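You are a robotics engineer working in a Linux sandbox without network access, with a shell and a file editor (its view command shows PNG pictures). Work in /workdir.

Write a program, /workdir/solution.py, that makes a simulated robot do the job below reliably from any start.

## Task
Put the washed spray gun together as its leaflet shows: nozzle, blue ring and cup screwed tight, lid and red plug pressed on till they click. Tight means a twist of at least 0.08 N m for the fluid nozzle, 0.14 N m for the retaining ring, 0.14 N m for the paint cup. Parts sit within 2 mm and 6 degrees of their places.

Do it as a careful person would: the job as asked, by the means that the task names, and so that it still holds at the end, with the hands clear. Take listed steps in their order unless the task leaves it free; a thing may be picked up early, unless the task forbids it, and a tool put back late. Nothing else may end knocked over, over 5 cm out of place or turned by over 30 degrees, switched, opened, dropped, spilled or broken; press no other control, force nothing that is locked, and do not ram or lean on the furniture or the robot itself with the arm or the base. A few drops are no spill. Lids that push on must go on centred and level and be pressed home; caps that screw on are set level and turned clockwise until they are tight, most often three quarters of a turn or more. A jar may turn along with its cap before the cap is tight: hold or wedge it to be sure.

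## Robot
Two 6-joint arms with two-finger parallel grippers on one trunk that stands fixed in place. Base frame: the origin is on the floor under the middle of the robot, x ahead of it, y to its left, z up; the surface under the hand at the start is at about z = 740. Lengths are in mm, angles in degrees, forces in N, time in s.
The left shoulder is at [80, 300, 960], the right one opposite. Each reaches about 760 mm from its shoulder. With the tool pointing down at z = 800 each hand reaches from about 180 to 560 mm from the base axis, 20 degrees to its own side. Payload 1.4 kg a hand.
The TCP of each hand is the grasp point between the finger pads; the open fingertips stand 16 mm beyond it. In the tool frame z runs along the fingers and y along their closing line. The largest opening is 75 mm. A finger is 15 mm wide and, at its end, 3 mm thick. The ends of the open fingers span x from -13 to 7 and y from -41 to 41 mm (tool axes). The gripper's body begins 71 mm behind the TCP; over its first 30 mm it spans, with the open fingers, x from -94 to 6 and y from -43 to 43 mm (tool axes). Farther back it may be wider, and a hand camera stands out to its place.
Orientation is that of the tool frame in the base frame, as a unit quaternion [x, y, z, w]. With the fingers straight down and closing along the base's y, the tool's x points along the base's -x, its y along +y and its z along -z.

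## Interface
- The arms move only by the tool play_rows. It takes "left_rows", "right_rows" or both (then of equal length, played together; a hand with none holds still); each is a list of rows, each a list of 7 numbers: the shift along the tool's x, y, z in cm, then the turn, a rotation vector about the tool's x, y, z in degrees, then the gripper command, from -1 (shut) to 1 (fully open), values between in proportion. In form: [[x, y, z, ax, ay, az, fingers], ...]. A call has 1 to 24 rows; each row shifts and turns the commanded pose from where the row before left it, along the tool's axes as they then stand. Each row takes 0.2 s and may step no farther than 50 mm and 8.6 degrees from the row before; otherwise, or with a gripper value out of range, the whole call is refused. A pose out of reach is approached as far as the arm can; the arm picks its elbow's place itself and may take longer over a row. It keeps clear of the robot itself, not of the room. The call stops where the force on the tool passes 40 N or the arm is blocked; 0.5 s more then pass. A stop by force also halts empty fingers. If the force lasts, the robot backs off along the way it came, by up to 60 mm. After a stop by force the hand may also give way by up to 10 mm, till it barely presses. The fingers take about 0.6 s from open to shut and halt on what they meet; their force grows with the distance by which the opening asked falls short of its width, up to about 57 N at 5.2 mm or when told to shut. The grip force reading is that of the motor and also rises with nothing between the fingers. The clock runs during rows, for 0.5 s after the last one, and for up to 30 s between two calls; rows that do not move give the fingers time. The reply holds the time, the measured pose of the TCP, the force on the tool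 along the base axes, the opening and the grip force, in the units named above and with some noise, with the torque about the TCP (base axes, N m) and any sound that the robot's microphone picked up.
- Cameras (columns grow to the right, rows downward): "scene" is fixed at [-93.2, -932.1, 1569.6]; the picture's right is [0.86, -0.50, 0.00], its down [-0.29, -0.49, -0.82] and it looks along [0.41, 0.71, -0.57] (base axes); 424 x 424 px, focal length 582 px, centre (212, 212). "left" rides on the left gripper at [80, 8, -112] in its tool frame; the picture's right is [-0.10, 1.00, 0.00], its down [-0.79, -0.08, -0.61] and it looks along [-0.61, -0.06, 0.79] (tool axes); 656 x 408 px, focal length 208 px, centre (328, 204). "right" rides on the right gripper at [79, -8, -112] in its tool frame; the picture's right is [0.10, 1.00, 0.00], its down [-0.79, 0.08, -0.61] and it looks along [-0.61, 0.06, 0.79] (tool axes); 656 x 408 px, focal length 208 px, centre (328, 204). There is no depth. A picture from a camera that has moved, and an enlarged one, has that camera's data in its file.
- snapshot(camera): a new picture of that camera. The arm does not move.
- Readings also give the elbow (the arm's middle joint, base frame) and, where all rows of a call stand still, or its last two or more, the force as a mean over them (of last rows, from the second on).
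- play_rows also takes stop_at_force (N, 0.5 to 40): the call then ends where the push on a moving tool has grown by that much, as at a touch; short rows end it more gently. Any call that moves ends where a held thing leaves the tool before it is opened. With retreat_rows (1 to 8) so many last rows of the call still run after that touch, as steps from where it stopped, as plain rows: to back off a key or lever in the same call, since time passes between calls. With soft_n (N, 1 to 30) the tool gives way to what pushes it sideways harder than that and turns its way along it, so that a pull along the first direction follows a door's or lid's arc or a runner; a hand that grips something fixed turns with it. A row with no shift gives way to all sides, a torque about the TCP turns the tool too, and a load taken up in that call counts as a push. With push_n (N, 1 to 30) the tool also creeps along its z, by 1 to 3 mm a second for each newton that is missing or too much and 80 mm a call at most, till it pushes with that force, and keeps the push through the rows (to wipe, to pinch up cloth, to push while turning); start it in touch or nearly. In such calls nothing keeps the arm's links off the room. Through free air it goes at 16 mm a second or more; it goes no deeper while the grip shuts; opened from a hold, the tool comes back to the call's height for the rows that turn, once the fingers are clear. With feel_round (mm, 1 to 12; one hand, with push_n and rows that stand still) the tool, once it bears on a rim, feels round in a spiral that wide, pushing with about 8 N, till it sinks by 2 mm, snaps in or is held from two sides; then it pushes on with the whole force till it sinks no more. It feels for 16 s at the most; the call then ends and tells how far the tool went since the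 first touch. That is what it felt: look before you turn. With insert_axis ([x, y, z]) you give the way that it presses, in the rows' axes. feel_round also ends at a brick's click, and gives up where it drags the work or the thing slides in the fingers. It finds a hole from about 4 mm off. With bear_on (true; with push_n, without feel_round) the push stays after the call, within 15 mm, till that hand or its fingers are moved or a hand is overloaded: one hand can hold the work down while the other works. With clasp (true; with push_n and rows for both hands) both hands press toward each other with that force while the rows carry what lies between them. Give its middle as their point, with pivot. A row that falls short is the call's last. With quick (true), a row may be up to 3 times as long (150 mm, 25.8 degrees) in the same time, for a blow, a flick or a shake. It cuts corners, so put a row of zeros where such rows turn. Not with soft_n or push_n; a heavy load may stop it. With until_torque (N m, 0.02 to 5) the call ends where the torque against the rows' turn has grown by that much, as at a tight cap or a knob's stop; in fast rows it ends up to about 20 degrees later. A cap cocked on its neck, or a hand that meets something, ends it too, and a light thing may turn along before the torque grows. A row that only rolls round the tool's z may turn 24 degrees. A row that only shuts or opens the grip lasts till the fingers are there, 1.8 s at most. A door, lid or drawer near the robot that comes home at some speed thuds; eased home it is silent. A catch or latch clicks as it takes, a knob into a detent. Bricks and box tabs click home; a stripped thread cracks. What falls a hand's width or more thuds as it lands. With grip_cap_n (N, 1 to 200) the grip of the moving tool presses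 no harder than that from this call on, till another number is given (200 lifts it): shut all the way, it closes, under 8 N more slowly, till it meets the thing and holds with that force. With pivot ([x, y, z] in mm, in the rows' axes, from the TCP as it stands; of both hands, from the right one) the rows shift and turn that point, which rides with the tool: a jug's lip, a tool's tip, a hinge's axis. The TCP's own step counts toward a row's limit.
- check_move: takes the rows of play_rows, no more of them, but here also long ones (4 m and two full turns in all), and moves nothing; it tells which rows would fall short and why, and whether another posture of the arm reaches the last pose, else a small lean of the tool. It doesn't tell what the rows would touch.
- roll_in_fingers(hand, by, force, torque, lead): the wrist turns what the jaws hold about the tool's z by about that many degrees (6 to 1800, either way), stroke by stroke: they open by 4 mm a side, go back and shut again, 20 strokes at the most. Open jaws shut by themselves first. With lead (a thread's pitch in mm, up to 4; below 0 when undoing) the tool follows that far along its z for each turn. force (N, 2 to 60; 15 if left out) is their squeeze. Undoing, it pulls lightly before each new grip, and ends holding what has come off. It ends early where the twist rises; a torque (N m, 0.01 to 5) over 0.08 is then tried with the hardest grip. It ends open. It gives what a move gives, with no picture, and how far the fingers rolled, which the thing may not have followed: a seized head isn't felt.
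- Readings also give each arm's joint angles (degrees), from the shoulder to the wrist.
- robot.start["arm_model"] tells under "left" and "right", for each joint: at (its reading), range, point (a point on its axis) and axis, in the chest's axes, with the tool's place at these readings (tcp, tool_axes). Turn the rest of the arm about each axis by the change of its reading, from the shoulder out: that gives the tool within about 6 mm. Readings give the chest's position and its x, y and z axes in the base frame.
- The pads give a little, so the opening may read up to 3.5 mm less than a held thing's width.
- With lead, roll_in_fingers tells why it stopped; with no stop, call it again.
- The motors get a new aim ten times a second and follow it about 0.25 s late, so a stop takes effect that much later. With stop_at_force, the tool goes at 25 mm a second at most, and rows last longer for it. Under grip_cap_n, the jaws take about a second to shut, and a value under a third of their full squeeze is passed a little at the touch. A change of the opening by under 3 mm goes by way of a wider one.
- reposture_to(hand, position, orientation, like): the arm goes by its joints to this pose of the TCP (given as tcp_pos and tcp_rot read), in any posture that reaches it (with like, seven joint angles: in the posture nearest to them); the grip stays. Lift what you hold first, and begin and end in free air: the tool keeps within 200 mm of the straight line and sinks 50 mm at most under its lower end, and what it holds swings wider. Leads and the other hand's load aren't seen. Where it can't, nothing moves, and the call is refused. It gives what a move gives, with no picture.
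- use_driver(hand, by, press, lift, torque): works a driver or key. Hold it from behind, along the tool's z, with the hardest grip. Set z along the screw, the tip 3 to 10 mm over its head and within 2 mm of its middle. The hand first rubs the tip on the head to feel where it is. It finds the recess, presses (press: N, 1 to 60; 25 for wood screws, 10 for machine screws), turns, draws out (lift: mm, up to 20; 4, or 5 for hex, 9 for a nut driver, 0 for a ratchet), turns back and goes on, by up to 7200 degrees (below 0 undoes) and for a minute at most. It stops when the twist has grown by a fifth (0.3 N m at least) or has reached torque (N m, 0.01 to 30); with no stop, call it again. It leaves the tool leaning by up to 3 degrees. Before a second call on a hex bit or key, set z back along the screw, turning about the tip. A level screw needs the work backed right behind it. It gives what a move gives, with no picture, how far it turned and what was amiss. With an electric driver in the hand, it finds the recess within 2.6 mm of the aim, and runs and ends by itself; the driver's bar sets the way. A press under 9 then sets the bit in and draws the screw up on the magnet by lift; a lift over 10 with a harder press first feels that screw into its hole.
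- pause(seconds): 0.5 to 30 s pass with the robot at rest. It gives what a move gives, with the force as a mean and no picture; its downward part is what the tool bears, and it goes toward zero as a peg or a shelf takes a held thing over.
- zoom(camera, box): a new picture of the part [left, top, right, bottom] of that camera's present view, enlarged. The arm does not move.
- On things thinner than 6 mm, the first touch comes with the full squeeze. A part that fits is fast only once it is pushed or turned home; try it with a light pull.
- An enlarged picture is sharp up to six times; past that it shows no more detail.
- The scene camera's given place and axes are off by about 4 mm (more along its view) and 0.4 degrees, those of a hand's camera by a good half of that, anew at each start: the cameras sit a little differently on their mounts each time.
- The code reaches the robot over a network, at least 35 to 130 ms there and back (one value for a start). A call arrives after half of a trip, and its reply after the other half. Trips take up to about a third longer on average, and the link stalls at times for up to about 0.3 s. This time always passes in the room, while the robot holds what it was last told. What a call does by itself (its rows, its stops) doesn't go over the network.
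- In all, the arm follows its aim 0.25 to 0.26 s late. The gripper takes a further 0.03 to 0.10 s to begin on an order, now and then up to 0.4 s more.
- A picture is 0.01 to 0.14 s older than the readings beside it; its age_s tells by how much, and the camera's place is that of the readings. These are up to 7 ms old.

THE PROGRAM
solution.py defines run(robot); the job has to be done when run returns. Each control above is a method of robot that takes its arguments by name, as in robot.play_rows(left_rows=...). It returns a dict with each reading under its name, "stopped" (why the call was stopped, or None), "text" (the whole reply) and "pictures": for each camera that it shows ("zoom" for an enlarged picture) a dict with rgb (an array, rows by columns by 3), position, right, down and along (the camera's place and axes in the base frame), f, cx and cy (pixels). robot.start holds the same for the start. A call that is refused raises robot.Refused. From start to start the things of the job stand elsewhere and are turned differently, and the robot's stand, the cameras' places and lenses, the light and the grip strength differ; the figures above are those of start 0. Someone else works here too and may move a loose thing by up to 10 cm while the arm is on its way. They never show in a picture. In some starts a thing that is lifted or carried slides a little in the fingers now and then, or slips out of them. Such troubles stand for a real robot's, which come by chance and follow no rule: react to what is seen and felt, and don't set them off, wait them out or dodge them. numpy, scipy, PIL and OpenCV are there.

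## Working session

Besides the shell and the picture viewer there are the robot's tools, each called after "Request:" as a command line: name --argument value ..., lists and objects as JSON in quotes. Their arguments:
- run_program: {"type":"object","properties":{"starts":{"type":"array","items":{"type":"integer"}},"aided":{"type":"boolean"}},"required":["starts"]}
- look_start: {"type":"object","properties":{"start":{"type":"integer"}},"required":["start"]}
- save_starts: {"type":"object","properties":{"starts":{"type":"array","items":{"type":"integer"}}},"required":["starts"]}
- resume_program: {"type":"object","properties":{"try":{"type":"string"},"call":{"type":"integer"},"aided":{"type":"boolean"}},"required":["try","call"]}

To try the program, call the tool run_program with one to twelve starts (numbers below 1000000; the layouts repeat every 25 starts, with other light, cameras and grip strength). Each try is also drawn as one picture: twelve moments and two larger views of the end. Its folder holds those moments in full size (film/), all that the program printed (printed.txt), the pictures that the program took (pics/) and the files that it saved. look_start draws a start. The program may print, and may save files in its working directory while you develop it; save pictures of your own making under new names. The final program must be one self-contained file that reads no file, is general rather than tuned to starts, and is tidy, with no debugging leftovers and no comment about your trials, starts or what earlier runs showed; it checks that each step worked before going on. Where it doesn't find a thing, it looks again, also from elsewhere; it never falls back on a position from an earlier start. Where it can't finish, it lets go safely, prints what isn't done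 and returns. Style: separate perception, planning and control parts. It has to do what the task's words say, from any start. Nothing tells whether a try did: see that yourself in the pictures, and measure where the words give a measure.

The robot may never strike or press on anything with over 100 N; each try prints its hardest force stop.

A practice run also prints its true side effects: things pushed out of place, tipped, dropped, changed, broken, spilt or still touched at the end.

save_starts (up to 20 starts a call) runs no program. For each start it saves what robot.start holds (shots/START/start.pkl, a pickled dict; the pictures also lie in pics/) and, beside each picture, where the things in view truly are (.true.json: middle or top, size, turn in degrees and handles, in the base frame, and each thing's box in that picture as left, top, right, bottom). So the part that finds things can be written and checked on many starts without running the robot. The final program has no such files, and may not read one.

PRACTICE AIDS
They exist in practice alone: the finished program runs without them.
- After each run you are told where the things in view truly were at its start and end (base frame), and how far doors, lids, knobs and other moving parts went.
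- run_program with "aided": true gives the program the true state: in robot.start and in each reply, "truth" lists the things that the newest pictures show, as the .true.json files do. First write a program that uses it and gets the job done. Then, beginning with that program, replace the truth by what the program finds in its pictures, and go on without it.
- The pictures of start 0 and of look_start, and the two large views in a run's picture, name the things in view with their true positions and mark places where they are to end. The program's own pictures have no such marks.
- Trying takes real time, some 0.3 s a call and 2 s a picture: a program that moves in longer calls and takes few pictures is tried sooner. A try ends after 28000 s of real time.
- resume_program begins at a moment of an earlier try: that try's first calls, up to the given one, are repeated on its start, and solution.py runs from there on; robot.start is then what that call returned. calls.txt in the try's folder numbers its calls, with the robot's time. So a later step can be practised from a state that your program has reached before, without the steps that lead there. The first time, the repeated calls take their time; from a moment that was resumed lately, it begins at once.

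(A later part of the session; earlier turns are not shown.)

```bash
cd /workdir && cat src/d_fit.py src/e_parts.py
```

```text
# =====================================================================================
# Perception: fitting the outline of a shape to pictures
# =====================================================================================

@dataclass(eq=False)
class Shape:
    """A turned body: its cross-section as (radius, height) corners, going out and up round the solid.

    rims names the corners that show as edges, soft those that show only in outline; lines are further straight edges; blocks are
    boxes (low corner, high corner) that stand on it. Its edges repeat every `period` degrees.
    """
    profile: list
    rims: tuple
    soft: tuple = ()
    lines: np.ndarray = field(default_factory=lambda: np.zeros((0, 2, 3)))
    blocks: tuple = ()
    period: float = 0.0
    plain: tuple = ()       # sides of the profile whose outline is not to be used

    CELL = 0.1

    def __post_init__(self):
        self.profile = np.array(self.profile, float)
        corners = np.vstack([self.profile[:, 1:], np.reshape(self.blocks, (-1, 3))[:, 2:], self.lines.reshape(-1, 3)[:, 2:]])
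        self.radius = max(self.profile[:, 0].max(), np.linalg.norm(self.lines[..., :2], axis=-1).max(initial=0))
        self.bottom, self.top = corners.min(), corners.max()
        self.middle = np.array([0, 0, (self.bottom + self.top) / 2])
        self.reach = np.hypot(self.radius, (self.top - self.bottom) / 2)
        cells = np.round((self.profile - [0, self.bottom]) / self.CELL).astype(np.int32) + [0, 1]
        self.solid = np.zeros(cells.max(0)[::-1] + 3, np.uint8)
        cv2.fillPoly(self.solid, [cells], 1)
        self.core = cv2.erode(self.solid, np.ones((5, 5), np.uint8))

    def contains(self, local, core=False):
        table = self.core if core else self.solid
        row = np.clip(np.round((local[..., 2] - self.bottom) / self.CELL).astype(int) + 1, 0, len(table) - 1)
        column = np.minimum(np.round(np.hypot(local[..., 0], local[..., 1]) / self.CELL).astype(int), table.shape[1] - 1)
        inside = table[row, column] > 0
        for low, high in self.blocks:
            inside |= ((local > np.add(low, 0.2 * core)) & (local < np.subtract(high, 0.2 * core))).all(-1)
        return inside

    def distance(self, local):
        """From points in the shape's frame to its turned body; negative inside."""
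        flat = np.c_[np.hypot(local[:, 0], local[:, 1]), local[:, 2]][:, None] - self.profile
        sides = np.roll(self.profile, -1, 0) - self.profile
        along = np.clip((flat * sides).sum(2) / (sides ** 2).sum(1), 0, 1)
        gap = np.linalg.norm(flat - along[..., None] * sides, axis=2).min(1)
        return np.where(self.contains(local), -gap, gap)

    def hides(self, local, eye, core=False):
        """Which points, in the shape's frame, lie behind it as seen from the eye."""
        way = unit(eye - local)
        nearest = ((self.middle - local) * way).sum(-1)
        steps = np.maximum(nearest - self.reach, 0.3)[:, None] + np.linspace(0, 2 * self.reach, 120)
        return self.contains(local[:, None] + way[:, None] * steps[..., None], core).any(1)

    def outline(self, eye, spacing):
        """Points and directions of the edges that the eye, in the shape's frame, sees."""
        points, ways = [], []
        sides = np.roll(self.profile, -1, 0) - self.profile
        for n, (r, z) in enumerate(self.profile):
            a = np.linspace(0, 2 * np.pi, max(12, int(2 * np.pi * r / spacing)), endpoint=False)
            if n not in self.rims:      # a soft corner shows only where the surface turns away from the eye
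                out = eye[0] * np.cos(a) + eye[1] * np.sin(a) - r
                facing = [dz * out - dr * (eye[2] - z) > 0 for dr, dz in sides[[n - 1, n]]]
                a = a[(facing[0] != facing[1]) & (n in self.soft)]
            points.append(np.c_[r * np.cos(a), r * np.sin(a), np.full(len(a), z)])
            ways.append(np.c_[-np.sin(a), np.cos(a), np.zeros(len(a))])
        lines = list(self.lines)
        for n, ((r0, z0), (r1, z1)) in enumerate(zip(self.profile, self.profile[1:])):
            if z1 - z0 > 0.5 and n not in self.plain:
                cosine = (r0 + (r1 - r0) / (z1 - z0) * (eye[2] - z0)) / max(np.hypot(*eye[:2]), 1e-6)
                for a in np.arctan2(eye[1], eye[0]) + np.array([1, -1]) * np.arccos(cosine) if abs(cosine) < 0.95 else ():
                    lines.append(np.array([[r * np.cos(a), r * np.sin(a), z] for r, z in ((r0, z0), (r1, z1))]))
        for a, b in lines:
            count = max(1, int(np.linalg.norm(b - a) / spacing))
            points.append(a + (b - a) * ((np.arange(count) + 0.5) / count)[:, None])
            ways.append(np.tile(unit(b - a), (count, 1)))
        points, ways = np.vstack(points), np.vstack(ways)
        seen = ~self.hides(points, eye, core=True)
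        return points[seen], ways[seen]


@dataclass(eq=False)
class Body:
    shape: Shape
    pose: Pose

    @property
    def middle(self):
        return self.pose.out(self.shape.middle)

    @property
    def axis(self):
        return self.pose.R[:, 2]


class Stack:
    """Bodies that sit on one another and are fitted as one shape."""
    period = 0.0

    def __init__(self, members):
        self.members = members
        self.bottom = min(m.pose.p[2] + m.shape.bottom for m in members)
        self.top = max(m.pose.p[2] + m.shape.top for m in members)
        self.radius = max(m.shape.radius for m in members)
        self.middle = np.array([0, 0, (self.bottom + self.top) / 2])
        self.reach = np.hypot(self.radius, (self.top - self.bottom) / 2)

    def hides(self, local, eye, core=False, but=None):
        hidden = np.zeros(len(local), bool)
        for m in self.members:
            if m is not but:
                hidden |= m.shape.hides(m.pose.into(local), m.pose.into(eye), core)
        return hidden

    def outline(self, eye, spacing):
        points, ways = [], []
        for m in self.members:
            local, along = m.shape.outline(m.pose.into(eye), spacing)
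            seen = ~self.hides(m.pose.out(local), eye, core=True, but=m)
            points.append(m.pose.out(local[seen]))
            ways.append(along[seen] @ m.pose.R.T)
        return np.vstack(points), np.vstack(ways)


def upright(place, yaw=0.0):
    return Pose(np.array(place, float), turn([0, 0, yaw]))


def behind_hand(view, points, clearance=1.0):
    """Which points the hands hide."""
    hidden = np.zeros(len(points), bool)
    for tool, opening in [(view.tool, view.opening)] + [view.foreign] * bool(view.foreign):
        local, eye = tool.into(points), tool.into(view.camera.p)
        for solid in hand_solids(opening):
            faces = ConvexHull(solid).equations
            at_eye, at_point = faces[:, :3] @ eye + faces[:, 3] - clearance, local @ faces[:, :3].T + faces[:, 3] - clearance
            with np.errstate(divide="ignore", invalid="ignore"):
                crossing = at_eye / (at_eye - at_point)
            enters = np.where(at_eye > 0, np.where(at_point > 0, np.inf, crossing), 0).max(1)
            leaves = np.where((at_eye <= 0) & (at_point > 0), crossing, 1).min(1)
            hidden |= enters < leaves
    return hidden


def seen_outline(view, body, spacing, others=(), clearance=1.0):
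    """The body's edge points in the base frame that the view shows, their pixels and the edge normals there."""
    local, ways = body.shape.outline(body.pose.into(view.camera.p), spacing)
    points = body.pose.out(local)
    pixels, depth = view.project(points)
    along = view.project(points + 0.05 * ways @ body.pose.R.T)[0] - pixels
    keep = (depth > 20) & view.shows(pixels, 3) & (np.linalg.norm(along, axis=1) > 0.01 * view.f / np.abs(depth))
    keep &= ~behind_hand(view, points, clearance)
    for other in others:
        keep &= ~other.shape.hides(other.pose.into(points), other.pose.into(view.camera.p))
    along = unit(along[keep])
    return points[keep], pixels[keep], np.c_[along[:, 1], -along[:, 0]]


def toned(view, blur):
    """The picture with its dark tones spread, smoothed."""
    return cv2.GaussianBlur(np.sqrt(view.rgb.astype(np.float32) + 6), (0, 0), blur)


def sample(image, pixels):
    return cv2.remap(image, pixels.astype(np.float32), None, cv2.INTER_LINEAR, borderMode=cv2.BORDER_REPLICATE)


class EdgeMap:
    """How strongly an edge of each direction runs through each place of a view, from 0 to 1."""
    BINS = 12

    def __init__(self, view, shrink):
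        self.shrink = max(1.0, shrink)
        image = toned(view, 0.7 * self.shrink)
        size = (np.array(image.shape[1::-1]) / self.shrink).astype(int)
        image = sample(image, np.dstack(np.meshgrid(np.arange(size[0]), np.arange(size[1]))) * self.shrink)
        gx, gy = (cv2.Sobel(image, -1, dx, 1 - dx, scale=1 / 8) for dx in (1, 0))
        across = [np.linalg.norm(gx * np.cos(a) + gy * np.sin(a), axis=2) for a in np.arange(self.BINS) * np.pi / self.BINS]
        faint = max(0.12, 3 * np.percentile(across[0], 40))
        maps = []
        for n in range(self.BINS):
            clean = np.maximum(across[n] - 1.5 * across[(n + self.BINS // 2) % self.BINS], 0)
            maps.append(np.pad(clean / (clean + faint), 1))
        self.maps = np.array(maps)

    def scores(self, pixels, normals, shifts):
        """The mean response of an outline under each of these shifts (pixels)."""
        bins = np.round(np.arctan2(normals[:, 1], normals[:, 0]) / np.pi * self.BINS).astype(int) % self.BINS
        cells = np.round((pixels + shifts[:, None]) / self.shrink).astype(int) + 1
        cells = np.clip(cells, 0, np.array(self.maps.shape[:0:-1]) - 1)
        return self.maps[bins, cells[..., 1], cells[..., 0]].mean(1)


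def search(view, bodies, span, others=(), level=False):
    """The best of these trial bodies, moved by up to `span` to where its outline meets the most edges.

    It is moved across the line of sight, or with `level` at its own height. Returns it and its score.
    """
    scale = view.f / view.project(bodies[0].middle)[1]
    cell = float(np.clip(bodies[0].shape.reach / 28, 0.35, 1.0))
    edges = EdgeMap(view, scale * cell)
    count = int(np.ceil(span * scale / edges.shrink))
    grid = np.dstack(np.meshgrid(*[np.arange(-count, count + 1)] * 2)).reshape(-1, 2)
    shifts = grid[np.hypot(*grid.T) <= count] * edges.shrink
    best, best_score = None, 0.0
    for body in bodies:
        _, pixels, normals = seen_outline(view, body, 2.5 * cell, others)
        if len(pixels) < 12:
            continue
        scores = edges.scores(pixels, normals, shifts)
        if scores.max() > best_score:
            pixel = view.project(body.middle)[0] + shifts[scores.argmax()]
            if level:
                middle = view.on_level(pixel, body.middle[2])
            else:
                middle = view.camera.p + view.rays(pixel) * np.linalg.norm(body.middle - view.camera.p)
            best, best_score = Body(body.shape, body.pose.shifted(middle - body.middle)), scores.max()
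    return best, best_score


def edge_candidates(image, pixels, normals, reach, width):
    """For each outline point, the offsets along its normal and the strengths of its three best edges."""
    offsets = np.arange(-np.ceil(reach) - 1.5, np.ceil(reach) + 2, 0.5)
    line = pixels[:, None] + normals[:, None] * offsets[:, None]
    along = np.c_[-normals[:, 1], normals[:, 0]][:, None]
    colours = sum(sample(image, line + along * s * width) for s in (-1, -0.5, 0, 0.5, 1)) / 5
    slope = np.linalg.norm(colours[:, 2:] - colours[:, :-2], axis=2)
    before, here, after = slope[:, :-2], slope[:, 1:-1], slope[:, 2:]
    peaks = np.where((here > before) & (here >= after), here, 0)
    top = np.argsort(-peaks, axis=1)[:, :3]
    before, here, after, peaks = (np.take_along_axis(a, top, 1) for a in (before, here, after, peaks))
    finer = 0.25 * (after - before) / np.maximum(2 * here - before - after, 1e-6)
    faint = max(0.05, 2.5 * np.percentile(slope, 30))
    return offsets[2:-2][top] + np.clip(finer, -0.25, 0.25), peaks ** 2 / (peaks ** 2 + faint ** 2)


@dataclass
class Fit:
    body: Body
    support: float      # the share of the outline that lies on edges
    count: int          # how many outline points were in sight
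    doubt: np.ndarray   # covariance of the shift of its middle and of its turn


def refine(views, body, spread, others=(), reach=1.5):
    """Moves the body till its outline lies on the views' edges.

    spread: how far its middle may shift along x, y, z and it may turn about them. reach: how far to look for edges.
    """
    first = body
    spread = np.array(spread, float) * [1, 1, 1, 1, 1, bool(body.shape.period)] + 1e-4
    spacing = float(np.clip(body.shape.reach / 30, 0.35, 1.0))
    scales = [view.f / view.project(body.middle)[1] for view in views]
    images = [toned(view, float(np.clip(0.13 * scale, 0.7, 1.2))) for view, scale in zip(views, scales)]
    for wide in (reach, 0.6 * reach, 0.6, 0.45):
        rows, offsets, strengths, tolerance = [], [], [], []
        for view, image, scale in zip(views, images, scales):
            points, pixels, normals = seen_outline(view, body, spacing, others)
            if len(points) == 0:
                continue
            local = view.camera.into(points)
            pull = np.c_[normals, -(normals * local[:, :2]).sum(1) / local[:, 2]] / local[:, 2:] @ view.camera.R.T * view.f / scale
            rows.append(np.c_[pull, np.cross(points - body.middle, pull) * RAD])
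            found, strength = edge_candidates(image, pixels, normals, max(wide * scale, 2), 0.5 * spacing * scale)
            offsets.append(found / scale)
            strengths.append(strength)
            tolerance.append(np.full(len(points), max(0.12, 0.45 / scale)))
        if sum(map(len, rows)) < 10:
            return Fit(first, 0.0, 0, np.diag(spread ** 2))
        rows, offsets, strengths, tolerance = (np.concatenate(a) for a in (rows, offsets, strengths, tolerance))
        so_far = np.r_[body.middle - first.middle, rotvec(body.pose.R @ first.pose.R.T)]
        change = np.zeros(6)
        for share in (0.6, 0.45, 0.33, 0.25, 0.18, 0.18):
            sigma = np.maximum(tolerance, share * wide)[:, None]
            likely = strengths * np.exp(-0.5 * ((offsets - (rows @ change)[:, None]) / sigma) ** 2)
            weights = likely / (likely.sum(1, keepdims=True) + 0.15) / (3 * sigma) ** 2
            information = rows.T @ (rows * weights.sum(1)[:, None]) + np.diag(spread ** -2)
            change = np.linalg.solve(information, rows.T @ (weights * offsets).sum(1) - so_far / spread ** 2)
        body = Body(body.shape, body.pose.turned(change[3:], body.middle).shifted(change[:3]))
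    near = np.abs(offsets - (rows @ change)[:, None]) < 2 * tolerance[:, None]
    return Fit(body, float((strengths * near).max(1).mean()), len(rows), np.linalg.inv(information))


# =====================================================================================
# The spray gun and its parts
# =====================================================================================

def hexagon_edges(across_flats, height):
    """Edges of a hexagonal prism with two of its corners on the x axis."""
    angles = np.radians(np.arange(0, 420, 60))
    corners = np.c_[np.cos(angles), np.sin(angles)] * across_flats / np.sqrt(3)
    level = [[[*corners[i], z], [*corners[i + 1], z]] for i in range(6) for z in (0, height)]
    return np.array(level + [[[*corner, 0], [*corner, height]] for corner in corners[:6]])


def horn_edges(foot, top, half_width, low, high):
    """Edges of two horns on the x axis; foot and top are their spans along it."""
    edges = []
    for s in (1, -1):
        for y in (half_width, -half_width):
            edges += [[(s * a, y, low), (s * b, y, high)] for a, b in zip(foot, top)]
            edges.append([(s * x, y, high) for x in top])
        edges += [[(s * x, half_width, high), (s * x, -half_width, high)] for x in top]
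    return np.array(edges, float)


# The two places on the gun that take parts; heights count from their tops.
HEAD = Shape([(0, -35), (18, -35), (18, -22.5), (16.8, -20.7), (7, -20.7), (7, -9.5), (5.8, -8.1), (3.7, -8.1), (3.7, -2), (3, 0), (0, 0)],
             rims=(3, 4, 6, 9), plain=(1, 7))
INLET = Shape([(0, -30), (10.5, -30), (10.5, -12.2), (6.7, -12.2), (6.7, -2), (6.2, 0), (5.1, 0), (4.6, -0.5), (4.6, -14), (0, -14)],
              rims=(2, 5, 6), plain=(3,))
INLET_FROM_HEAD = (85.0, -52.5)     # how far aside and how much higher


@dataclass(eq=False)
class Part:
    """A loose part; heights count from its lowest point, or for seat and entry from the top of its place."""
    name: str
    shape: Shape
    hand: str
    place: str
    width: float        # where the fingers take it
    pinch: float        # the height of the fingers' lowest corner on it
    squeeze: float
    entry: float        # where it first meets what it goes on or into
    seat: float         # where it ends
    fit: str = "set"    # set, screw or press
    torque: float = 0.0


PARTS = {part.name: part for part in (
    Part("gasket", Shape([(7.3, 0), (16.5, 0), (16.5, 3.6), (16.1, 4), (8.1, 4), (7.3, 3.2)], rims=(1, 3, 4)),
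         "left", "head", width=33, pinch=-2.5, squeeze=8, entry=-8, seat=-20.7),
    Part("baffle", Shape([(7.5, 0), (16.5, 0), (16.5, 8.2), (16.1, 8.6), (8, 8.6), (7.5, 8.1)], rims=(1, 3, 4)),
         "left", "head", width=33, pinch=1.8, squeeze=10, entry=-8, seat=-16.7),
    Part("nozzle", Shape([(0, 0), (9.4, 0), (9.4, 10), (8.5, 10), (8.5, 12), (1.25, 19.6), (1.25, 22.4), (0, 22.4)],
                         rims=(3, 6), lines=hexagon_edges(19, 10), period=60, plain=(1,)),
         "left", "head", width=19, pinch=2.5, squeeze=20, entry=0, seat=-8.1, fit="screw", torque=0.08),
    Part("air cap", Shape([(2.1, 0), (16.5, 0), (16.5, 3), (14.3, 3), (14.3, 21), (12, 25), (2.1, 25)], rims=(1, 2, 3, 5, 6),
                          lines=horn_edges((7.3, 13.4), (10.9, 13.2), 3.4, 25, 35.2), period=180,
                          blocks=(((8.3, -3.4, 25), (13.2, 3.4, 35.2)), ((-13.2, -3.4, 25), (-8.3, 3.4, 35.2)))),
         "left", "head", width=28.6, pinch=6, squeeze=12, entry=4, seat=-8.1),
    Part("ring", Shape([(18.5, 0), (21.1, 0), (22, 0.9), (22, 18.1), (19.35, 24), (14.8, 24), (14.8, 21), (18.5, 21)], rims=(2, 4, 5)),
         "left", "head", width=44, pinch=4, squeeze=20, entry=-4, seat=-26, fit="screw", torque=0.14),
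    Part("filter", Shape([(0, 10.7), (6, 10.7), (6, 26), (4.5, 28), (0, 28)], rims=(1, 3)),
         "right", "inlet", width=12, pinch=14, squeeze=8, entry=0, seat=-10.7),
    Part("cup", Shape([(9, 0), (11, 0), (11, 14), (25, 32), (25, 85), (23.7, 85), (23.7, 32), (9, 14)], rims=(3, 4, 5)),
         "right", "inlet", width=50, pinch=45, squeeze=20, entry=0, seat=-12.2, fit="screw", torque=0.14),
    Part("strainer", Shape([(0, 0), (20, 0), (21.5, 2), (21.5, 12), (25, 12), (25, 21), (18.9, 21), (18.9, 2), (0, 2)], rims=(2, 4, 5, 6)),
         "right", "inlet", width=50, pinch=13.5, squeeze=10, entry=72.8, seat=60.8),
    Part("lid", Shape([(25.5, 0), (28.5, 0), (28.5, 15.9), (26, 18.5), (7, 18.5), (7, 22), (3.9, 22), (3, 21), (3, 14), (25.5, 14)],
                      rims=(1, 2, 3, 4, 5, 6)),
         "right", "inlet", width=57, pinch=3, squeeze=20, entry=81.8, seat=67.8, fit="press"),
    Part("plug", Shape([(0, 6), (7, 6), (7, 16.3), (5.5, 18), (0, 18)], rims=(1, 3)),
         "right", "inlet", width=14, pinch=8, squeeze=15, entry=89.8, seat=83.8, fit="press"),
)}
```

```bash
cd /workdir && cat src/k_plan.py src/m_control.py
```

```text
# =====================================================================================
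# Planning: what is in the way
# =====================================================================================

@dataclass
class Obstacle:
    """A box, or with `round` a cylinder about its z, grown by `pad`."""
    pose: Pose
    half: tuple
    pad: float = 0.0
    round: bool = False


def rod(a, b, radius):
    along = unit(np.subtract(b, a) + 1e-6)
    across = unit(np.cross(along, [0.6, 0.48, 0.64]))
    axes = np.array([across, np.cross(along, across), along]).T
    return Obstacle(Pose(np.add(a, b) / 2, axes), (0, 0, np.linalg.norm(np.subtract(b, a)) / 2), radius)


def drum(frame, radius, low, high):
    return Obstacle(frame @ upright([0, 0, (low + high) / 2]), (radius, radius, (high - low) / 2), round=True)


def block(frame, x, y, z):
    return Obstacle(frame @ upright(np.mean([x, y, z], axis=1)), np.ptp([x, y, z], axis=1) / 2)


class Room:
    """A set of obstacles that tells the distance to the nearest."""

    def __init__(self, obstacles):
        self.places = np.array([o.pose.p for o in obstacles])[:, None]
        self.axes = np.array([o.pose.R for o in obstacles])
        self.halves = np.array([o.half for o in obstacles], float)[:, None]
        self.pads = np.array([o.pad for o in obstacles])[:, None]
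        self.round = np.array([o.round for o in obstacles])

    def distance(self, points):
        local = np.abs((points - self.places) @ self.axes)
        local[self.round, :, 0] = np.hypot(local[self.round, :, 0], local[self.round, :, 1])
        local[self.round, :, 1] = 0
        beyond = local - self.halves
        return (np.linalg.norm(np.maximum(beyond, 0), axis=2) + np.minimum(beyond.max(2), 0) - self.pads).min(0)


def gun_obstacles(gun):
    """gun: the frame at the top of the head, with x toward the handle."""
    aside, height = INLET_FROM_HEAD
    inlet = gun @ upright([-aside, 0, height])
    rods = [((15, 0, -93), (150, 0, -126), 20), ((15, 0, -39), (100, 0, -63), 10), ((-15, 0, -76), (-aside, 0, -76), 11),
            ((0, -32, -98), (0, 32, -98), 10)]
    return ([drum(gun, 7, -21, 0), drum(gun, 18, -145, -20.7), drum(inlet, 7, -13, 0), drum(inlet, 11, -35, -12),
             block(gun, (50, 90), (-28, 28), (-181, -96)), block(gun, (-40, 110), (-45, 45), (-181, -170))]
            + [rod(gun.out(a), gun.out(b), radius) for a, b, radius in rods])


def body_obstacle(body):
    return drum(body.pose, body.shape.radius, body.shape.bottom, body.shape.top)


CAMERA_BALL = (np.array([84.0, 0.0, -118.0]), 25.0)


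def arm_obstacles(arm, q):
    """One arm as it stands in the way of the other, with the berth that the robot keeps between them."""
    tool, joints = arm.model.tool(q, 0.0), arm.model.stand.out(arm.chain.frames(q)[1])
    wide = arm.opening / 2
    solids = [rod(joints[1], joints[2], 50), rod(joints[2], joints[3], 45), rod(joints[3], joints[4], 42),
              rod(joints[4], tool.out([-44, 0, -110]), 42), block(tool, (-94, 8), (-wide - 40, wide + 40), (-101, -50)),
              block(tool, (-60, 7), (-wide - 25, wide + 25), (-50, -20)), block(tool, (-25, 7), (-wide - 10, wide + 10), (-20, 16)),
              rod(tool.out([0, 0, -120]), tool.out(CAMERA_BALL[0]), CAMERA_BALL[1])]
    return [replace(solid, pad=solid.pad + 25) for solid in solids]


def strung(a, b, count):
    return np.linspace(np.array(a, float), np.array(b, float), count)


def finger_points(opening):
    """Points on the edges of the fingers, in the tool frame."""
    edges = [strung(a, b, 5) for solid in hand_solids(opening)[:4] for a, b in zip(solid[:4], solid[4:])]
    return np.vstack(edges)


def bulk_balls(model, q):
    """Balls that cover the arm and the hand, but for the fingers."""
    tool, joints = model.tool(q, 0.0), model.stand.out(model.chain.frames(q)[1])
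    plate = [(x, y, -85) for x in (-80, -44, -8) for y in (-31, 0, 31)]
    groups = [(tool.out(plate), 22), (tool.out(strung((10, 0, -120), (60, 0, -120), 3)), 18), (tool.out([CAMERA_BALL[0]]), CAMERA_BALL[1]),
              (strung(tool.out([-44, 0, -120]), joints[4], 3), 40), (strung(joints[4], joints[3], 3), 42), (strung(joints[3], joints[2], 7), 45)]
    return np.vstack([g for g, _ in groups]), np.concatenate([np.full(len(g), radius) for g, radius in groups])


def load_points(body):
    """Points round a held body, in its pose's parent frame."""
    angles = np.radians(np.arange(0, 360, 30))
    heights = np.linspace(0, body.shape.top, 4)
    return body.pose.out([(body.shape.radius * np.cos(a), body.shape.radius * np.sin(a), z) for a in angles for z in heights])


# =====================================================================================
# Planning: grasps, viewpoints and paths
# =====================================================================================

FINGER_GAP = 6.0        # between each open finger and the part


@dataclass
class Grasp:
    take: float         # the heading of the hand where it takes the part
    lean: float
    put: float          # its heading at the gun
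    span: tuple         # the headings that it can have there


def level_way(heading):
    return np.array([np.cos(heading * RAD), np.sin(heading * RAD), 0.0])


def grasp_pose(part, foot, heading, lean):
    """The tool's pose that holds the part, whose lowest point is at foot, between the fingertips."""
    axes = tool_axes(heading, lean)
    ahead = np.clip(7 * np.cos(lean * RAD) - 0.15 * lean, 0, 5)
    return Pose(foot + part.pinch * UP - ahead * level_way(heading) - axes @ FINGER_CORNER, axes)


class Planner:
    """Judges the poses of one arm among obstacles."""

    def __init__(self, arm, obstacles):
        self.arm, self.model, self.room = arm, arm.model, Room(obstacles)
        self.shoulder = arm.chain.points[0]

    def angles(self, pose):
        """Joint angles for a pose, or None."""
        facing = bearing(pose.p - self.shoulder)
        q = self.model.motor_angles(pose, np.array([-facing, 25, 90, 30, 90, 0.0]))
        return q if q is not None and self.arm.chain.margin(q) > 3 and q[2] > 15 else None

    def clearances(self, q, opening, load=None, graze=0.0):
        """How far the fingers, with what they hold, and the rest of the arm stay from everything.

        The fingers count as `graze` higher than they are, where they are meant to come near what is below.
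        """
        tool = self.model.tool(q, 0.0)
        tips = finger_points(opening) if load is None else np.vstack([finger_points(opening), load_points(load)])
        centres, radii = bulk_balls(self.model, q)
        gaps = self.room.distance(np.vstack([tool.out(tips) + graze * UP, centres]))
        return gaps[:len(tips)].min(), (gaps[len(tips):] - radii).min()

    def cost(self, pose, opening, tip_room=6.0):
        """Low for a pose well within reach and well clear; infinite for one that cannot be had."""
        q = self.angles(pose)
        if q is None:
            return np.inf
        tips, bulk = self.clearances(q, opening, graze=4.0)
        if tips < min(tip_room, 2.0) or bulk < 4:
            return np.inf
        tight = [1 - self.arm.chain.margin(q) / 20, 1 - (q[2] - 15) / 35, 1 - tips / tip_room, 1 - bulk / 25]
        return float((np.maximum(tight, 0) ** 2).sum())

    def headings(self, point, step=10):
        return bearing(point - self.shoulder) + np.arange(-70, 71, step)

    def is_free(self, start, goal, load, margin):
        tools = [self.arm.chain.pose(q) for q in (start, goal)]
        length = np.linalg.norm(tools[1].p - tools[0].p) + 3 * np.abs(goal - start).max()
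        return all(min(self.clearances(q, self.arm.opening, load)) >= margin for q in np.linspace(start, goal, int(length / 20) + 3)[1:-1])

    def path(self, goal, load=None):
        """Joint angles to pass on a free way to the goal, ending with it; or None."""
        start = self.arm.q
        margin = min(18.0, *(0.8 * min(self.clearances(q, self.arm.opening, load)) for q in (start, goal)))
        if self.is_free(start, goal, load, margin):
            return [goal]
        exits, entries = ([q] + self.retreats(q) for q in (start, goal))
        exits = [q for q in exits if q is start or self.is_free(start, q, load, margin)]
        entries = [q for q in entries if q is goal or self.is_free(q, goal, load, margin)]
        ways = [[a, b] for a in exits for b in entries]
        ways += [[a, self.rest_angles(), b] for a in exits for b in entries]
        for way in sorted(ways, key=lambda w: np.abs(np.diff([start, *w, goal], axis=0)).max(1).sum())[:40]:
            if all(self.is_free(a, b, load, margin) for a, b in zip(way, way[1:])):
                return [q for q in way if q is not start and q is not goal] + [goal]
        return None

    def retreats(self, q):
        """Postures above and behind this one."""
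        tool = self.model.tool(q, 0.0)
        back = -level_way(bearing(tool.p - self.shoulder))
        shifts = [UP * up + back * far for up, far in ((50, 0), (110, 20), (180, 60), (20, 80), (100, 130), (260, 100))]
        return [q for q in (self.angles(tool.shifted(shift)) for shift in shifts) if q is not None]

    def rest_angles(self):
        side = SIDE[self.arm.hand]
        return self.angles(Pose(np.array([300, side * 340, 1000.0]), tool_axes(side * 5, 30)))

    def viewpoint(self, point, headings, elevations=(20, 30), distances=(240, 280), seen=lambda eye: 0.0):
        """Joint angles from which the camera sees the point below its fingers; `seen` adds a cost for each place of the camera."""
        best, best_cost = None, np.inf
        for heading, elevation, distance, below in itertools.product(headings, elevations, distances, (22, 32, 12)):
            eye = point - distance * (level_way(heading) * np.cos(elevation * RAD) - UP * np.sin(elevation * RAD))
            cost = seen(eye) + distance / 500 + abs(below - 22) / 100
            if cost < best_cost:
                axes = tool_axes(heading, 52.4 - elevation + below)
                pose = Pose(eye - axes @ self.model.mount().p, axes)
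                cost += self.cost(pose, self.arm.opening, tip_room=30) if self.room.distance(pose.p[None])[0] > 20 else np.inf
                if cost < best_cost:
                    best, best_cost = pose, cost
        return None if best is None else self.angles(best)

    def turning_span(self, part, foot, lean):
        """The widest run of headings in which the hand can hold the part at this place, and the cost of each."""
        headings = self.headings(foot)
        costs = np.array([self.cost(grasp_pose(part, foot, heading, lean), part.width + 2 * FINGER_GAP) for heading in headings])
        runs = [list(run) for good, run in itertools.groupby(range(len(costs)), lambda n: costs[n] < 0.45) if good]
        run = max(runs, key=len, default=[])
        return headings[run], costs[run]

    def grasps(self, part, body, seat, yaw):
        """Ways to take the part and bring it to its seat, the best first. yaw: how it has to stand there, or None."""
        found, its_yaw = [], bearing(body.pose.R[:, 0])
        takes = self.headings(body.pose.p)
        if part.shape.period == 60:     # by two flats
            takes = takes[7] + wrap(its_yaw - takes[7], 60) + np.array([-60, 0, 60])
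        for lean in range(10, 56, 5):
            take_costs = [self.cost(grasp_pose(part, body.pose.p, take, lean), part.width + 2 * FINGER_GAP) for take in takes]
            if not np.isfinite(min(take_costs)):
                continue
            span, costs = self.turning_span(part, seat, lean)
            if len(span) < (8 if part.fit == "screw" else 2):
                continue
            middle = (span[0] + span[-1]) / 2
            for take, cost in zip(takes, take_costs):
                put = middle if yaw is None else middle + wrap(take + yaw - its_yaw - middle, 180)
                cost += np.interp(put, span, costs, np.inf, np.inf) + ((put - middle) / 80) ** 2
                cost += ((lean - 30) / 50) ** 2 + ((take - np.median(takes)) / 200) ** 2
                cost += max(0, 1 - np.ptp(span) / (100 if part.fit == "screw" else 50))
                if np.isfinite(cost):
                    found.append((cost, Grasp(take, lean, put, (span[0], span[-1]))))
        return [grasp for _, grasp in sorted(found, key=lambda pair: pair[0])]


# =====================================================================================
# Control: one arm
# =====================================================================================

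class Trouble(Exception):
    """A step did not go as it should."""


def blend(a, b, t):
    return Pose(a.p + t * (b.p - a.p), turn(t * rotvec(b.R @ a.R.T)) @ a.R)


def eased(count):
    """Shares of a way, one for each row, that start and end gently."""
    speeds = np.minimum(1.0, np.minimum(np.arange(1, count + 1), np.arange(count, 0, -1)) / 2.5)
    return np.cumsum(speeds) / speeds.sum()


class Arm:
    """Moves one hand in true coordinates, and takes its pictures."""
    FULL_OPENING = 75.0
    FRICTION = np.array([0.06, 0.17, 0.1, 0.2, 0.15, 0.22])     # how far each joint trails its aim

    def __init__(self, robot, hand):
        self.robot, self.hand = robot, hand
        self.model = ArmModel(robot.start, hand)
        self.chain = self.model.chain
        self.q, self.slack = self.chain.at.copy(), np.zeros(6)
        self.read(robot.start)
        self.aim = self.q.copy()            # the joint angles that the last command asks for
        self.doubt = 1.0                    # how unsure that is, as a share of the scatter of one move
        self.grip = 2 * self.opening / self.FULL_OPENING - 1
        self.load = None                    # the held body, in the tool's frame

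    def read(self, reply):
        self.reply = reply
        read = Pose(np.array(reply[self.hand + "_tcp_pos"]), Rotation.from_quat(reply[self.hand + "_tcp_rot"]).as_matrix())
        coarse = np.array(reply[self.hand + "_joint angles"])[Chain.USED]
        q = self.chain.solve(read, coarse)
        self.moved_to(coarse if q is None else q)
        self.opening = reply[self.hand + "_opening"]
        self.force = np.array(reply[self.hand + "_force"])
        self.torque = np.array(reply[self.hand + "_wrist_torque"])

    def moved_to(self, q):
        """Each link trails its motor within the joint's play."""
        self.slack = np.clip(self.slack - (q - self.q) / ArmModel.PRIOR[9], -1, 1)
        self.q = q

    @property
    def tool(self):
        return self.model.tool(self.q, self.slack)

    @property
    def held(self):
        return Body(self.load.shape, self.tool @ self.load.pose)

    def play(self, aims, rest=0, **options):
        """Commands these joint angles, a row each, and then rows that stand still. Returns why it stopped short, or None."""
        aims = list(aims) + [None] * rest
        for first in range(0, len(aims), 24):
            rows, before = [], self.chain.pose(self.aim)
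            for q in aims[first:first + 24]:
                row = np.zeros(6)
                if q is not None:       # the robot takes shifts to a tenth of a millimetre
                    step = before.inverse() @ self.chain.pose(q)
                    row = np.round(np.r_[step.p / 10, rotvec(step.R)], 2)
                    before, self.aim = before @ Pose(10 * row[:3], turn(row[3:])), q
                rows.append([*row.tolist(), float(np.clip(self.grip, -1, 1))])
            self.read(self.robot.play_rows(**{self.hand + "_rows": rows}, **options))
            stopped = self.reply["stopped"] or next((line for line in self.reply["text"].splitlines() if "out of reach" in line), None)
            exact = self.chain.solve(before, self.aim)
            if stopped or exact is None or "push_n" in options or "soft_n" in options:
                self.aim, self.doubt = self.q.copy(), 2.0
            else:
                self.aim = exact
            if stopped:
                return stopped
        return None

    def learn(self, expected, way):
        """Where the joints come to rest in free air tells what the command truly asks for."""
        self.doubt += 0.04 + np.abs(way).max() / 40
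        gain = self.doubt / (1 + self.doubt)
        self.aim, self.doubt = self.aim + gain * (self.q - expected), self.doubt * (1 - gain)

    def joint_rows(self, start, goal, step=40.0, swing=7.5):
        for count in range(1, 200):
            aims = [start + t * (goal - start) for t in eased(count)]
            poses = [self.chain.pose(q) for q in [start] + aims]
            if all(np.linalg.norm(b.p - a.p) <= step and np.linalg.norm(rotvec(b.R @ a.R.T)) <= swing
                   for a, b in zip(poses, poses[1:])):
                return aims

    def go_joints(self, path, rest=0):
        """A move through free air by way of these joint angles."""
        way = path[-1] - ([self.q] + path)[-2]
        corners = [self.aim] + path[:-1] + [path[-1] + np.sign(way) * self.FRICTION]
        stopped = self.play([q for a, b in zip(corners, corners[1:]) for q in self.joint_rows(a, b)], rest)
        if not stopped:
            self.learn(path[-1], way)
        return stopped

    def angles_for(self, goal, guess=None):
        """The motor angles for a true pose that is approached from where the arm stands."""
        q = self.model.motor_angles(goal, self.q if guess is None else guess, self.slack)
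        if q is None or self.chain.margin(q) < 1.5:
            raise Trouble("a pose is out of reach")
        way = self.model.true_angles(q, self.slack) - self.model.true_angles(self.q, self.slack)
        slack = np.where(np.abs(way) > 0.03, -np.sign(way), self.slack)
        return q + self.model.true_angles(q, self.slack) - self.model.true_angles(q, slack)

    def follow(self, poses, start=None, free=True, rest=0, **options):
        """Takes the tool through true poses, a row each, leading each joint by its friction."""
        aims, first = [], self.q if start is None else self.angles_for(start)
        before = first
        for pose in poses:
            q = self.angles_for(pose, before)
            aims.append(q + np.clip(4 * (q - before) / max(np.abs(q - before).max(), 0.2), -1, 1) * self.FRICTION)
            before = q
        stopped = self.play(aims, rest, **options)
        if free and not stopped:
            self.learn(before, before - first)
        return stopped

    def go_line(self, goal, speed=100.0, start=None, **options):
        """A straight move at about this speed (mm a second)."""
        start = start or self.tool
        count = max(np.linalg.norm(goal.p - start.p) / (0.2 * speed), np.linalg.norm(rotvec(goal.R @ start.R.T)) / 6)
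        return self.follow([blend(start, goal, t) for t in eased(int(np.ceil(count + 1.5)))], start, **options)

    def go_round(self, start, point, angle, sink=0.0, step=6.0, **options):
        """Turns the tool from the start pose about the upright through a point, sinking as it goes."""
        shares = eased(int(np.ceil(abs(angle) / step + 1.5)))
        return self.follow([start.turned(UP * angle * t, point).shifted(-UP * sink * t) for t in shares], start, **options)

    def settle(self, goal, point=FINGER_CORNER, across=0.6, height=1.0, tries=10):
        """Brings a point of the tool to its place in the goal pose; each move scatters, so it may take several. Returns the miss."""
        for _ in range(tries):
            miss = goal.out(point) - self.tool.out(point)
            if np.hypot(*miss[:2]) < across and abs(miss[2]) < height and np.linalg.norm(rotvec(goal.R @ self.tool.R.T)) < 1:
                break
            self.go_line(goal, 25) if np.linalg.norm(miss) > 4 else self.follow([goal])
        return goal.out(point) - self.tool.out(point)

    def set_opening(self, opening):
        self.grip = float(np.clip(2 * opening / self.FULL_OPENING - 1, -1, 1))
        self.play([], rest=2, grip_cap_n=200)

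    def squeeze(self, force):
        self.grip = -1.0
        self.play([], rest=2, grip_cap_n=force)

    def picture(self, box=None):
        """A view from the hand's camera, enlarged to the box if one is given."""
        if box is None:
            picture = self.robot.snapshot(camera=self.hand)["pictures"][self.hand]
        else:
            picture = self.robot.zoom(camera=self.hand, box=[int(round(v)) for v in box])["pictures"]["zoom"]
        q = self.chain.solve(camera_pose(picture) @ self.model.given_mount.inverse(), self.q)
        if q is not None:
            self.moved_to(q)
        tool = self.tool
        return View(np.asarray(picture["rgb"]), picture["f"], np.array([picture["cx"], picture["cy"]]) - 0.5, self.hand,
                    self.q.copy(), self.slack.copy(), self.opening, tool, tool @ self.model.mount())

    def wide_view(self):
        """The camera's whole view as it stands, without taking a picture."""
        picture, tool = self.robot.start["pictures"][self.hand], self.tool
        return View(np.asarray(picture["rgb"]), picture["f"], np.array([picture["cx"], picture["cy"]]) - 0.5, self.hand,
                    self.q, self.slack, self.opening, tool, tool @ self.model.mount())

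    def picture_of(self, point, radius):
        """An enlarged view of the ball round a point."""
        wide = self.wide_view()
        height, width = wide.rgb.shape[:2]
        ball = point + radius * np.vstack([wide.camera.R.T, -wide.camera.R.T])
        pixels = wide.project(ball)[0]
        low, high = pixels.min(0), pixels.max(0)
        half = np.array([width, height]) / 2 * np.clip(((high - low) / [width, height]).max(), 1 / 6, 0.98)
        middle = np.clip((low + high) / 2, half, [width, height] - half)
        return self.picture([*(middle - half), *(middle + half)])
```

```bash
cd /workdir && cat src/n_bench.py src/p_job.py dev/rec.py dev/x0.py dev/x.py dev/world1.py; cut -c1-300 dev/known1.py
```

```text
class Bench:
    """What is known of the bench and the things on it."""

    def __init__(self):
        self.table = 0.0
        self.parts = {}         # name: Body, for parts that are not in a hand
        self.places = {}        # head and inlet
        self.fitted = []        # names of the parts that are on the gun
        self.fixtures = []

    def stack(self, place):
        """A place on the gun with the parts that are on it."""
        base = self.places[place]
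        on_it = [self.parts[name] for name in self.fitted if PARTS[name].place == place]
        return Body(Stack([Body(b.shape, base.pose.inverse() @ b.pose) for b in [base] + on_it]), base.pose)

    @property
    def gun(self):
        head, inlet = (self.places[name].pose.p for name in ("head", "inlet"))
        return upright(head, bearing(head - inlet))

    def obstacles(self, without=()):
        table = block(upright([0, 0, self.table]), (200, 1500), (-1500, 1500), (-60, 0))
        parts = [body_obstacle(body) for name, body in self.parts.items() if name not in without]
        return [table] + self.fixtures + gun_obstacles(self.gun) + parts


class Job:
    def __init__(self, robot):
        self.arms = {hand: Arm(robot, hand) for hand in HANDS}
        self.bench = Bench()

    def other(self, arm):
        return self.arms["left" if arm.hand == "right" else "right"]

    def planner(self, arm, without=()):
        other = self.other(arm)
        load = [body_obstacle(other.held)] if other.load else []
        return Planner(arm, self.bench.obstacles(without) + arm_obstacles(other, other.q) + load)

    def travel(self, arm, goal):
        """Takes the arm on a free way to a pose or to joint angles."""
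        planner = self.planner(arm)
        q = planner.angles(goal) if isinstance(goal, Pose) else goal
        path = None if q is None else planner.path(q, arm.load)
        if path is None:
            raise Trouble("no free way")
        stopped = arm.go_joints(path)
        if stopped:
            raise Trouble(stopped)

    def rest(self, arm):
        self.travel(arm, self.planner(arm).rest_angles())

    def seat(self, part):
        return self.bench.places[part.place].pose.p + part.seat * UP

    def around(self, without=()):
        return [b for n, b in self.bench.parts.items() if n not in without] + list(self.bench.places.values())

    def pick(self, part):
        arm, body = self.arms[part.hand], self.bench.parts[part.name]
        yaw = bearing(self.bench.gun.R[:, 0]) if part.name == "air cap" else None
        grasp = Planner(arm, self.bench.obstacles([part.name])).grasps(part, body, self.seat(part), yaw)[0]
        above = UP * (part.shape.top - part.pinch + 25)
        arm.set_opening(part.width + 2 * FINGER_GAP)
        self.travel(arm, grasp_pose(part, body.pose.p, grasp.take, grasp.lean).shifted(above))
        others = self.around([part.name])
        views = [arm.picture_of(body.middle, part.shape.reach + 12)]
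        yaws = np.arange(-20, 21, 5) if part.shape.period else [0]
        body, score = search(views[0], [Body(body.shape, body.pose.turned(UP * y, body.middle)) for y in yaws], 6, others, level=True)
        fit = refine(views, body, [3, 3, 0.7, 0, 0, 10], others)
        print(part.name, grasp, 'seen', fit.body.pose.p, bearing(fit.body.pose.R[:, 0]), round(fit.support, 2), fit.count)
        body = fit.body
        if part.shape.period == 60:
            grasp.take += wrap(bearing(body.pose.R[:, 0]) - grasp.take, 60)
        goal = grasp_pose(part, body.pose.p, grasp.take, grasp.lean)
        arm.go_line(goal.shifted(above))
        print(arm.go_line(goal.shifted(UP * 3), 40), arm.settle(goal, across=0.8))
        views.append(arm.picture_of(body.middle, part.shape.reach + 6))
        fit = refine(views[1:], body, [1.5, 1.5, 1.5, 0, 0, 3], others)
        print(' low', fit.body.pose.p, round(fit.support, 2), fit.count)
        body = fit.body
        goal = grasp_pose(part, body.pose.p, grasp.take, grasp.lean)
        print(' settle', arm.settle(goal, across=0.8))
        arm.squeeze(part.squeeze)
        print(' opening', arm.opening, arm.reply[arm.hand + '_gripper_force'], arm.force)
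        held = arm.tool.inverse() @ body.pose
        arm.load = Body(body.shape, held.shifted(-held.p * [0, 1, 0]))
        del self.bench.parts[part.name]
        print(' lift', arm.go_line(arm.tool.shifted(UP * 15), 25), arm.go_line(arm.tool.shifted(UP * 35), 60), arm.opening)
        return grasp

    def watch(self, arm, point):
        """Sets the other hand's camera where it sees the point from the side of this one's."""
        watcher, facing = self.other(arm), bearing(point - arm.wide_view().camera.p)
        if watcher.opening > 10:
            watcher.set_opening(4)
        planner = self.planner(watcher)
        apart = lambda eye: ((abs(wrap(bearing(point - eye) - facing)) - 70) / 40) ** 2
        q = planner.viewpoint(point, facing + SIDE[arm.hand] * np.arange(40, 101, 10), seen=apart)
        if q is None:
            raise Trouble("no viewpoint")
        self.travel(watcher, q)

    def measure(self, part, wide=False):
        """Finds the held part against its place."""
        arm, place = self.arms[part.hand], self.bench.stack(part.place)
        held = arm.held
        point, size = (held.middle + place.middle) / 2, np.linalg.norm(held.middle - place.middle) / 2 + max(held.shape.reach, place.shape.reach)
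        views = [a.picture_of(point, size) for a in (arm, self.other(arm))]
        fixed = [b for b in self.around() if np.hypot(*(b.pose.p - place.pose.p)[:2]) > 10]
        for view in views:
            if view is views[1]:
                view.foreign = (views[0].tool, views[0].opening)
            seen, _ = search(view, [place], 4, fixed + [held])
            fit = refine([view], seen, [1, 1, 1, 0, 0, 0], fixed + [held], reach=1.0)
            print('  place', view.hand, fit.body.pose.p - place.pose.p, round(fit.support, 2), fit.count)
            view.camera, view.tool = (p.shifted(place.pose.p - fit.body.pose.p) for p in (view.camera, view.tool))
        fit = refine(views, held, [2, 2, 2, 3, 3, 5], fixed + [place], reach=2.5)
        print('  part', fit.body.pose.p - place.pose.p, 'moved', fit.body.pose.p - held.pose.p, 'tilt', fit.body.axis[:2] / RAD, round(fit.support, 2), fit.count)
        arm.load = Body(held.shape, arm.tool.inverse() @ fit.body.pose)
        self.shown = (views, [fit.body, place])
        return fit

    def holding(self, part, height, heading):
        """The tool's pose in which the held part stands upright over its place."""
        arm = self.arms[part.hand]
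        tool, held = arm.tool, arm.held
        tool = tool.turned(np.cross(held.axis, UP) / RAD, held.pose.p)
        tool = tool.turned(UP * wrap(heading - bearing(np.cross(tool.R[:, 1], UP))), held.pose.p)
        return tool.shifted(self.bench.places[part.place].pose.p + height * UP - held.pose.p)

import pickle,glob,traceback
from PIL import Image
np.set_printoptions(precision=2,suppress=True,linewidth=200)
LOG=[];VIEWS=[];BASE=[0];SHOTS=[]
class Rec:
    def __init__(s,robot,start=None): s.r=robot; s.start=start or robot.start; s.Refused=robot.Refused; s.truth=robot.start.get('truth')
    def __getattr__(s,n):
        f=getattr(s.r,n)
        def g(**k):
            o=f(**k)
            LOG.append((n,k,{a:b for a,b in o.items() if a!='pictures'}))
            if 'truth' in o: s.truth=o['truth']
            for l in o.get('text','').split('\n'):
                if l and not l.startswith(('t:','left_','right_','chest','stopped','picture','zoom')) and 'allow a turn' not in l and 'cx and cy' not in l: print('   >>',BASE[0]+len(LOG),l[:200])
            return o
        return g
_pic=Arm.picture
def _picture(s,box=None):
    v=_pic(s,box); v.call=BASE[0]+len(LOG); VIEWS.append(v); return v
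Arm.picture=_picture
def plain(o):
    if isinstance(o,Pose): return ('Pose',o.p,o.R)
    if isinstance(o,Body): return ('Body',[n for n,s in SHAPES().items() if s is o.shape][0],plain(o.pose))
    if isinstance(o,(Obstacle,Grasp)): return ('D',type(o).__name__,{k:plain(v) for k,v in vars(o).items()})
    if isinstance(o,dict): return {k:plain(v) for k,v in o.items()}
    if isinstance(o,list): return [plain(v) for v in o]
    return o
def SHAPES(): return {**{n:p.shape for n,p in PARTS.items()},'head':HEAD,'inlet':INLET}
def unplain(o):
    if isinstance(o,tuple) and o and isinstance(o[0],str):
        if o[0]=='Pose': return Pose(o[1],o[2])
        if o[0]=='Body': return Body(SHAPES()[o[1]],unplain(o[2]))
        if o[0]=='D': return globals()[o[1]](**unplain(o[2]))
    if isinstance(o,dict): return {k:unplain(v) for k,v in o.items()}
    if isinstance(o,list): return [unplain(v) for v in o]
    return o
def mark(J,tag,**extra):
    n=BASE[0]+len(LOG);print('== mark',tag,'call',n)
    st={k:v for k,v in J.arms['left'].robot.start.items()}
    pickle.dump(dict(n=n,start=st,bench=plain(vars(J.bench)),extra=plain(extra),arms={h:plain({**{k:v for k,v in vars(a).items() if k not in('robot','model','chain','reply')},'params':a.model.params,'stand':a.model.stand}) for h,a in J.arms.items()}),open(f'mark_{tag}.pkl','wb'))
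def restore(robot,run,tag):
    d=pickle.load(open(glob.glob(f'/workdir/runs/{run:03d}_*')[0]+f'/mark_{tag}.pkl','rb'));BASE[0]=d['n']
    J=Job(Rec(robot,d['start']));vars(J.bench).update(unplain(d['bench']))
    for h,a in J.arms.items():
        v=unplain(d['arms'][h]);a.model.params=v.pop('params');a.model.stand=v.pop('stand');vars(a).update(v)
    return J,unplain(d['extra'])
def show(views,bodies,size=400,crop=None):
    for v in views:
        im=v.rgb.copy()
        for b,col in zip(bodies,[(255,0,255),(0,255,255)]+[(255,255,0)]*9):
            _,px,_=seen_outline(v,b,1.2,[o for o in bodies if o is not b])
            for p in px: cv2.circle(im,tuple(np.round(p*16).astype(int).tolist()),12,col,-1,cv2.LINE_AA,4)
        im=np.ascontiguousarray(im[::-1,::-1]);cv2.putText(im,str(v.call),(4,16),0,.5,(255,255,0));SHOTS.append(im)
def dump(**extra):
    vs=[dict(f=v.f,centre=v.centre,hand=v.hand,q=v.q,slack=v.slack,opening=v.opening,tool=(v.tool.p,v.tool.R),camera=(v.camera.p,v.camera.R),call=v.call,foreign=v.foreign and (v.foreign[0].p,v.foreign[0].R,v.foreign[1])) for v in VIEWS]
    pickle.dump(dict(log=LOG,views=vs,**extra),open('log.pkl','wb'))
    for i,im in enumerate(SHOTS): Image.fromarray(im).save(f'shot{i:03d}.jpg',quality=92)
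def run(robot):
    try: experiment(robot)
    except Exception: print(traceback.format_exc()[-900:])
    dump()

def put_set(J,part,grasp,top):
    A=J.arms[part.hand];place=J.bench.places[part.place]
    J.travel(A,J.holding(part,top+30,grasp.put))
    A.go_line(J.holding(part,top+6,grasp.put),40)
    J.watch(A,place.pose.p+UP*top)
    J.measure(part);show(*J.shown)
    A.settle(J.holding(part,part.entry+3,grasp.put),A.load.pose.p)
    J.measure(part);show(*J.shown)
def lower(J,part,grasp,z,step=3,force=12):
    A=J.arms[part.hand];place=J.bench.places[part.place];h=(A.held.pose.p-place.pose.p)[2]
    while h>z:
        h0=h;h=max(z,h-step)
        r=A.go_line(J.holding(part,h,grasp.put),10,start=J.holding(part,h0,grasp.put),free=False,stop_at_force=force)
        print('   down',round(h,1),A.held.pose.p-place.pose.p,A.force,A.opening,r and r[:60])
        if r: return r
def tr(J,name):
    t=[t for t in J.arms['left'].robot.truth or [] if name in t['name']]
    return t and (t[0]['centre'],t[0]['yaw'],t[0]['tilt'],t[0]['foot_top_z'])
def heading(A): return bearing(np.cross(A.tool.R[:,1],UP))
def release(J,part,z=None,yaw=0,look=True):
    A=J.arms[part.hand];A.set_opening(part.width+10);A.load=None
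    A.go_line(A.tool.shifted(UP*(part.shape.top-part.pinch+15)),40)
    J.bench.parts[part.name]=b=Body(part.shape,upright(J.seat(part),yaw));J.bench.fitted.append(part.name)
    if look:
        v=A.picture_of(b.middle,part.shape.reach+20);f=refine([v],b,[1,1,2,0,0,10],[x for x in J.around([part.name])],reach=2.5)
        print('released',f.body.pose.p-b.pose.p,bearing(f.body.pose.R[:,0]),f.support,tr(J,part.name.split()[-1]));show([v],[f.body,J.bench.places[part.place]])
def screw(J,part,grasp,z,a,b,torque,n=30,pitch=1.):
    A=J.arms[part.hand];axis=J.bench.places[part.place].pose.p;hd=grasp.put
    for k in range(n):
        start=J.holding(part,z-(1.5 if k<2 else 0),hd)
        r=A.go_round(start,axis,b-hd,pitch*(hd-b)/360,free=False,until_torque=torque)
        print(k,'turn',A.held.pose.p-axis,round(heading(A),1),A.force,A.torque[2],A.opening,tr(J,part.name),r and r[30:100])
        if r: return
        z-=pitch*(hd-b)/360
        A.set_opening(part.width+9);start=J.holding(part,z,b);hd=a
        A.go_round(start,axis,hd-b,step=8)
        A.settle(J.holding(part,z,hd),A.load.pose.p,across=1,height=1.2)
        A.squeeze(part.squeeze)
def experiment(robot):
    J,e=restore(robot,20,'cup_on');L,R=J.arms['left'],J.arms['right'];grasp=e['grasp']
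    part=PARTS['cup'];J.rest(L);part.name='paint cup'
    screw(J,part,grasp,-9.5,75,-35,.42,pitch=1.25);part.name='cup'
    release(J,part);mark(J,'cup_done');print(tr(J,'paint cup'))
    part=PARTS['strainer'];grasp=J.pick(part);show(VIEWS[-2:],[])
    put_set(J,part,grasp,73);mark(J,'strainer',grasp=grasp)
    lower(J,part,grasp,part.seat-2,step=3,force=10)
    release(J,part);mark(J,'strainer_done')
    part=PARTS['lid'];grasp=J.pick(part);show(VIEWS[-2:],[])
    put_set(J,part,grasp,82);mark(J,'lid',grasp=grasp)
    lower(J,part,grasp,part.seat-2,step=3,force=10)
    J.measure(part);show(*J.shown);print(tr(J,'lid'))
    mark(J,'lid_on',grasp=grasp)

def world1(bench):
    bench.table=740.
    T={'gasket':(455,142,756,0),'baffle':(381,163,740,0),'air cap':(569,129,740,-80),'filter':(535,-235,751,0),'strainer':(331,-219,740,0),'nozzle':(511,225,740,-83+30),'ring':(605,232,740,0),'cup':(535,-290,748,0),'lid':(360,-335,740,0),'plug':(620,-225,746,0)}
    for n,t in T.items(): bench.parts[n]=Body(PARTS[n].shape,upright(t[:3],t[3]))
    bench.places={'head':Body(HEAD,upright([473.5,-59.5,921])),'inlet':Body(INLET,upright([474.7,-144.8,868.5]))}
    g=upright([455,142,740]);f=upright([535,-262,740]);p=upright([620,-225,740])
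    bench.fixtures=[drum(g,34,0,8),drum(g,11,0,16),block(f,(-34,34),(-68,62),(0,22)),drum(p,30,0,12),
        block(Pose(np.array([785,-71,873.]),turn([0,0,-7])@turn([0,30,0])),(-2,10),(-212,212),(-152,152))]

def known1(arms):
    P={'left': [-0.0133, 0.3749, -0.079, 1.5298, -1.1337, -1.0766, 0.0311, 0.0373, 0.3429, 0.1212, 2.7552, 0.7898, 0.6799, 0.0472, -0.1101, -0.0082], 'right': [0.5648, 0.2145, -0.1236, 1.4071, 2.1592, -3.4354, 0.0321, 0.0376, 0.3538, 0.1174, 0.4087, -0.3363, 0.1472, -0.1332, -0.1221, -0.0086]}
    for h,a in arms.items():
        a.model.params=np.array(P[h]);a.model.stand=Pose(np.array([26.394, 6.851, -3.035]),turn([0.1039, -1.1496, -0.1102]))
```

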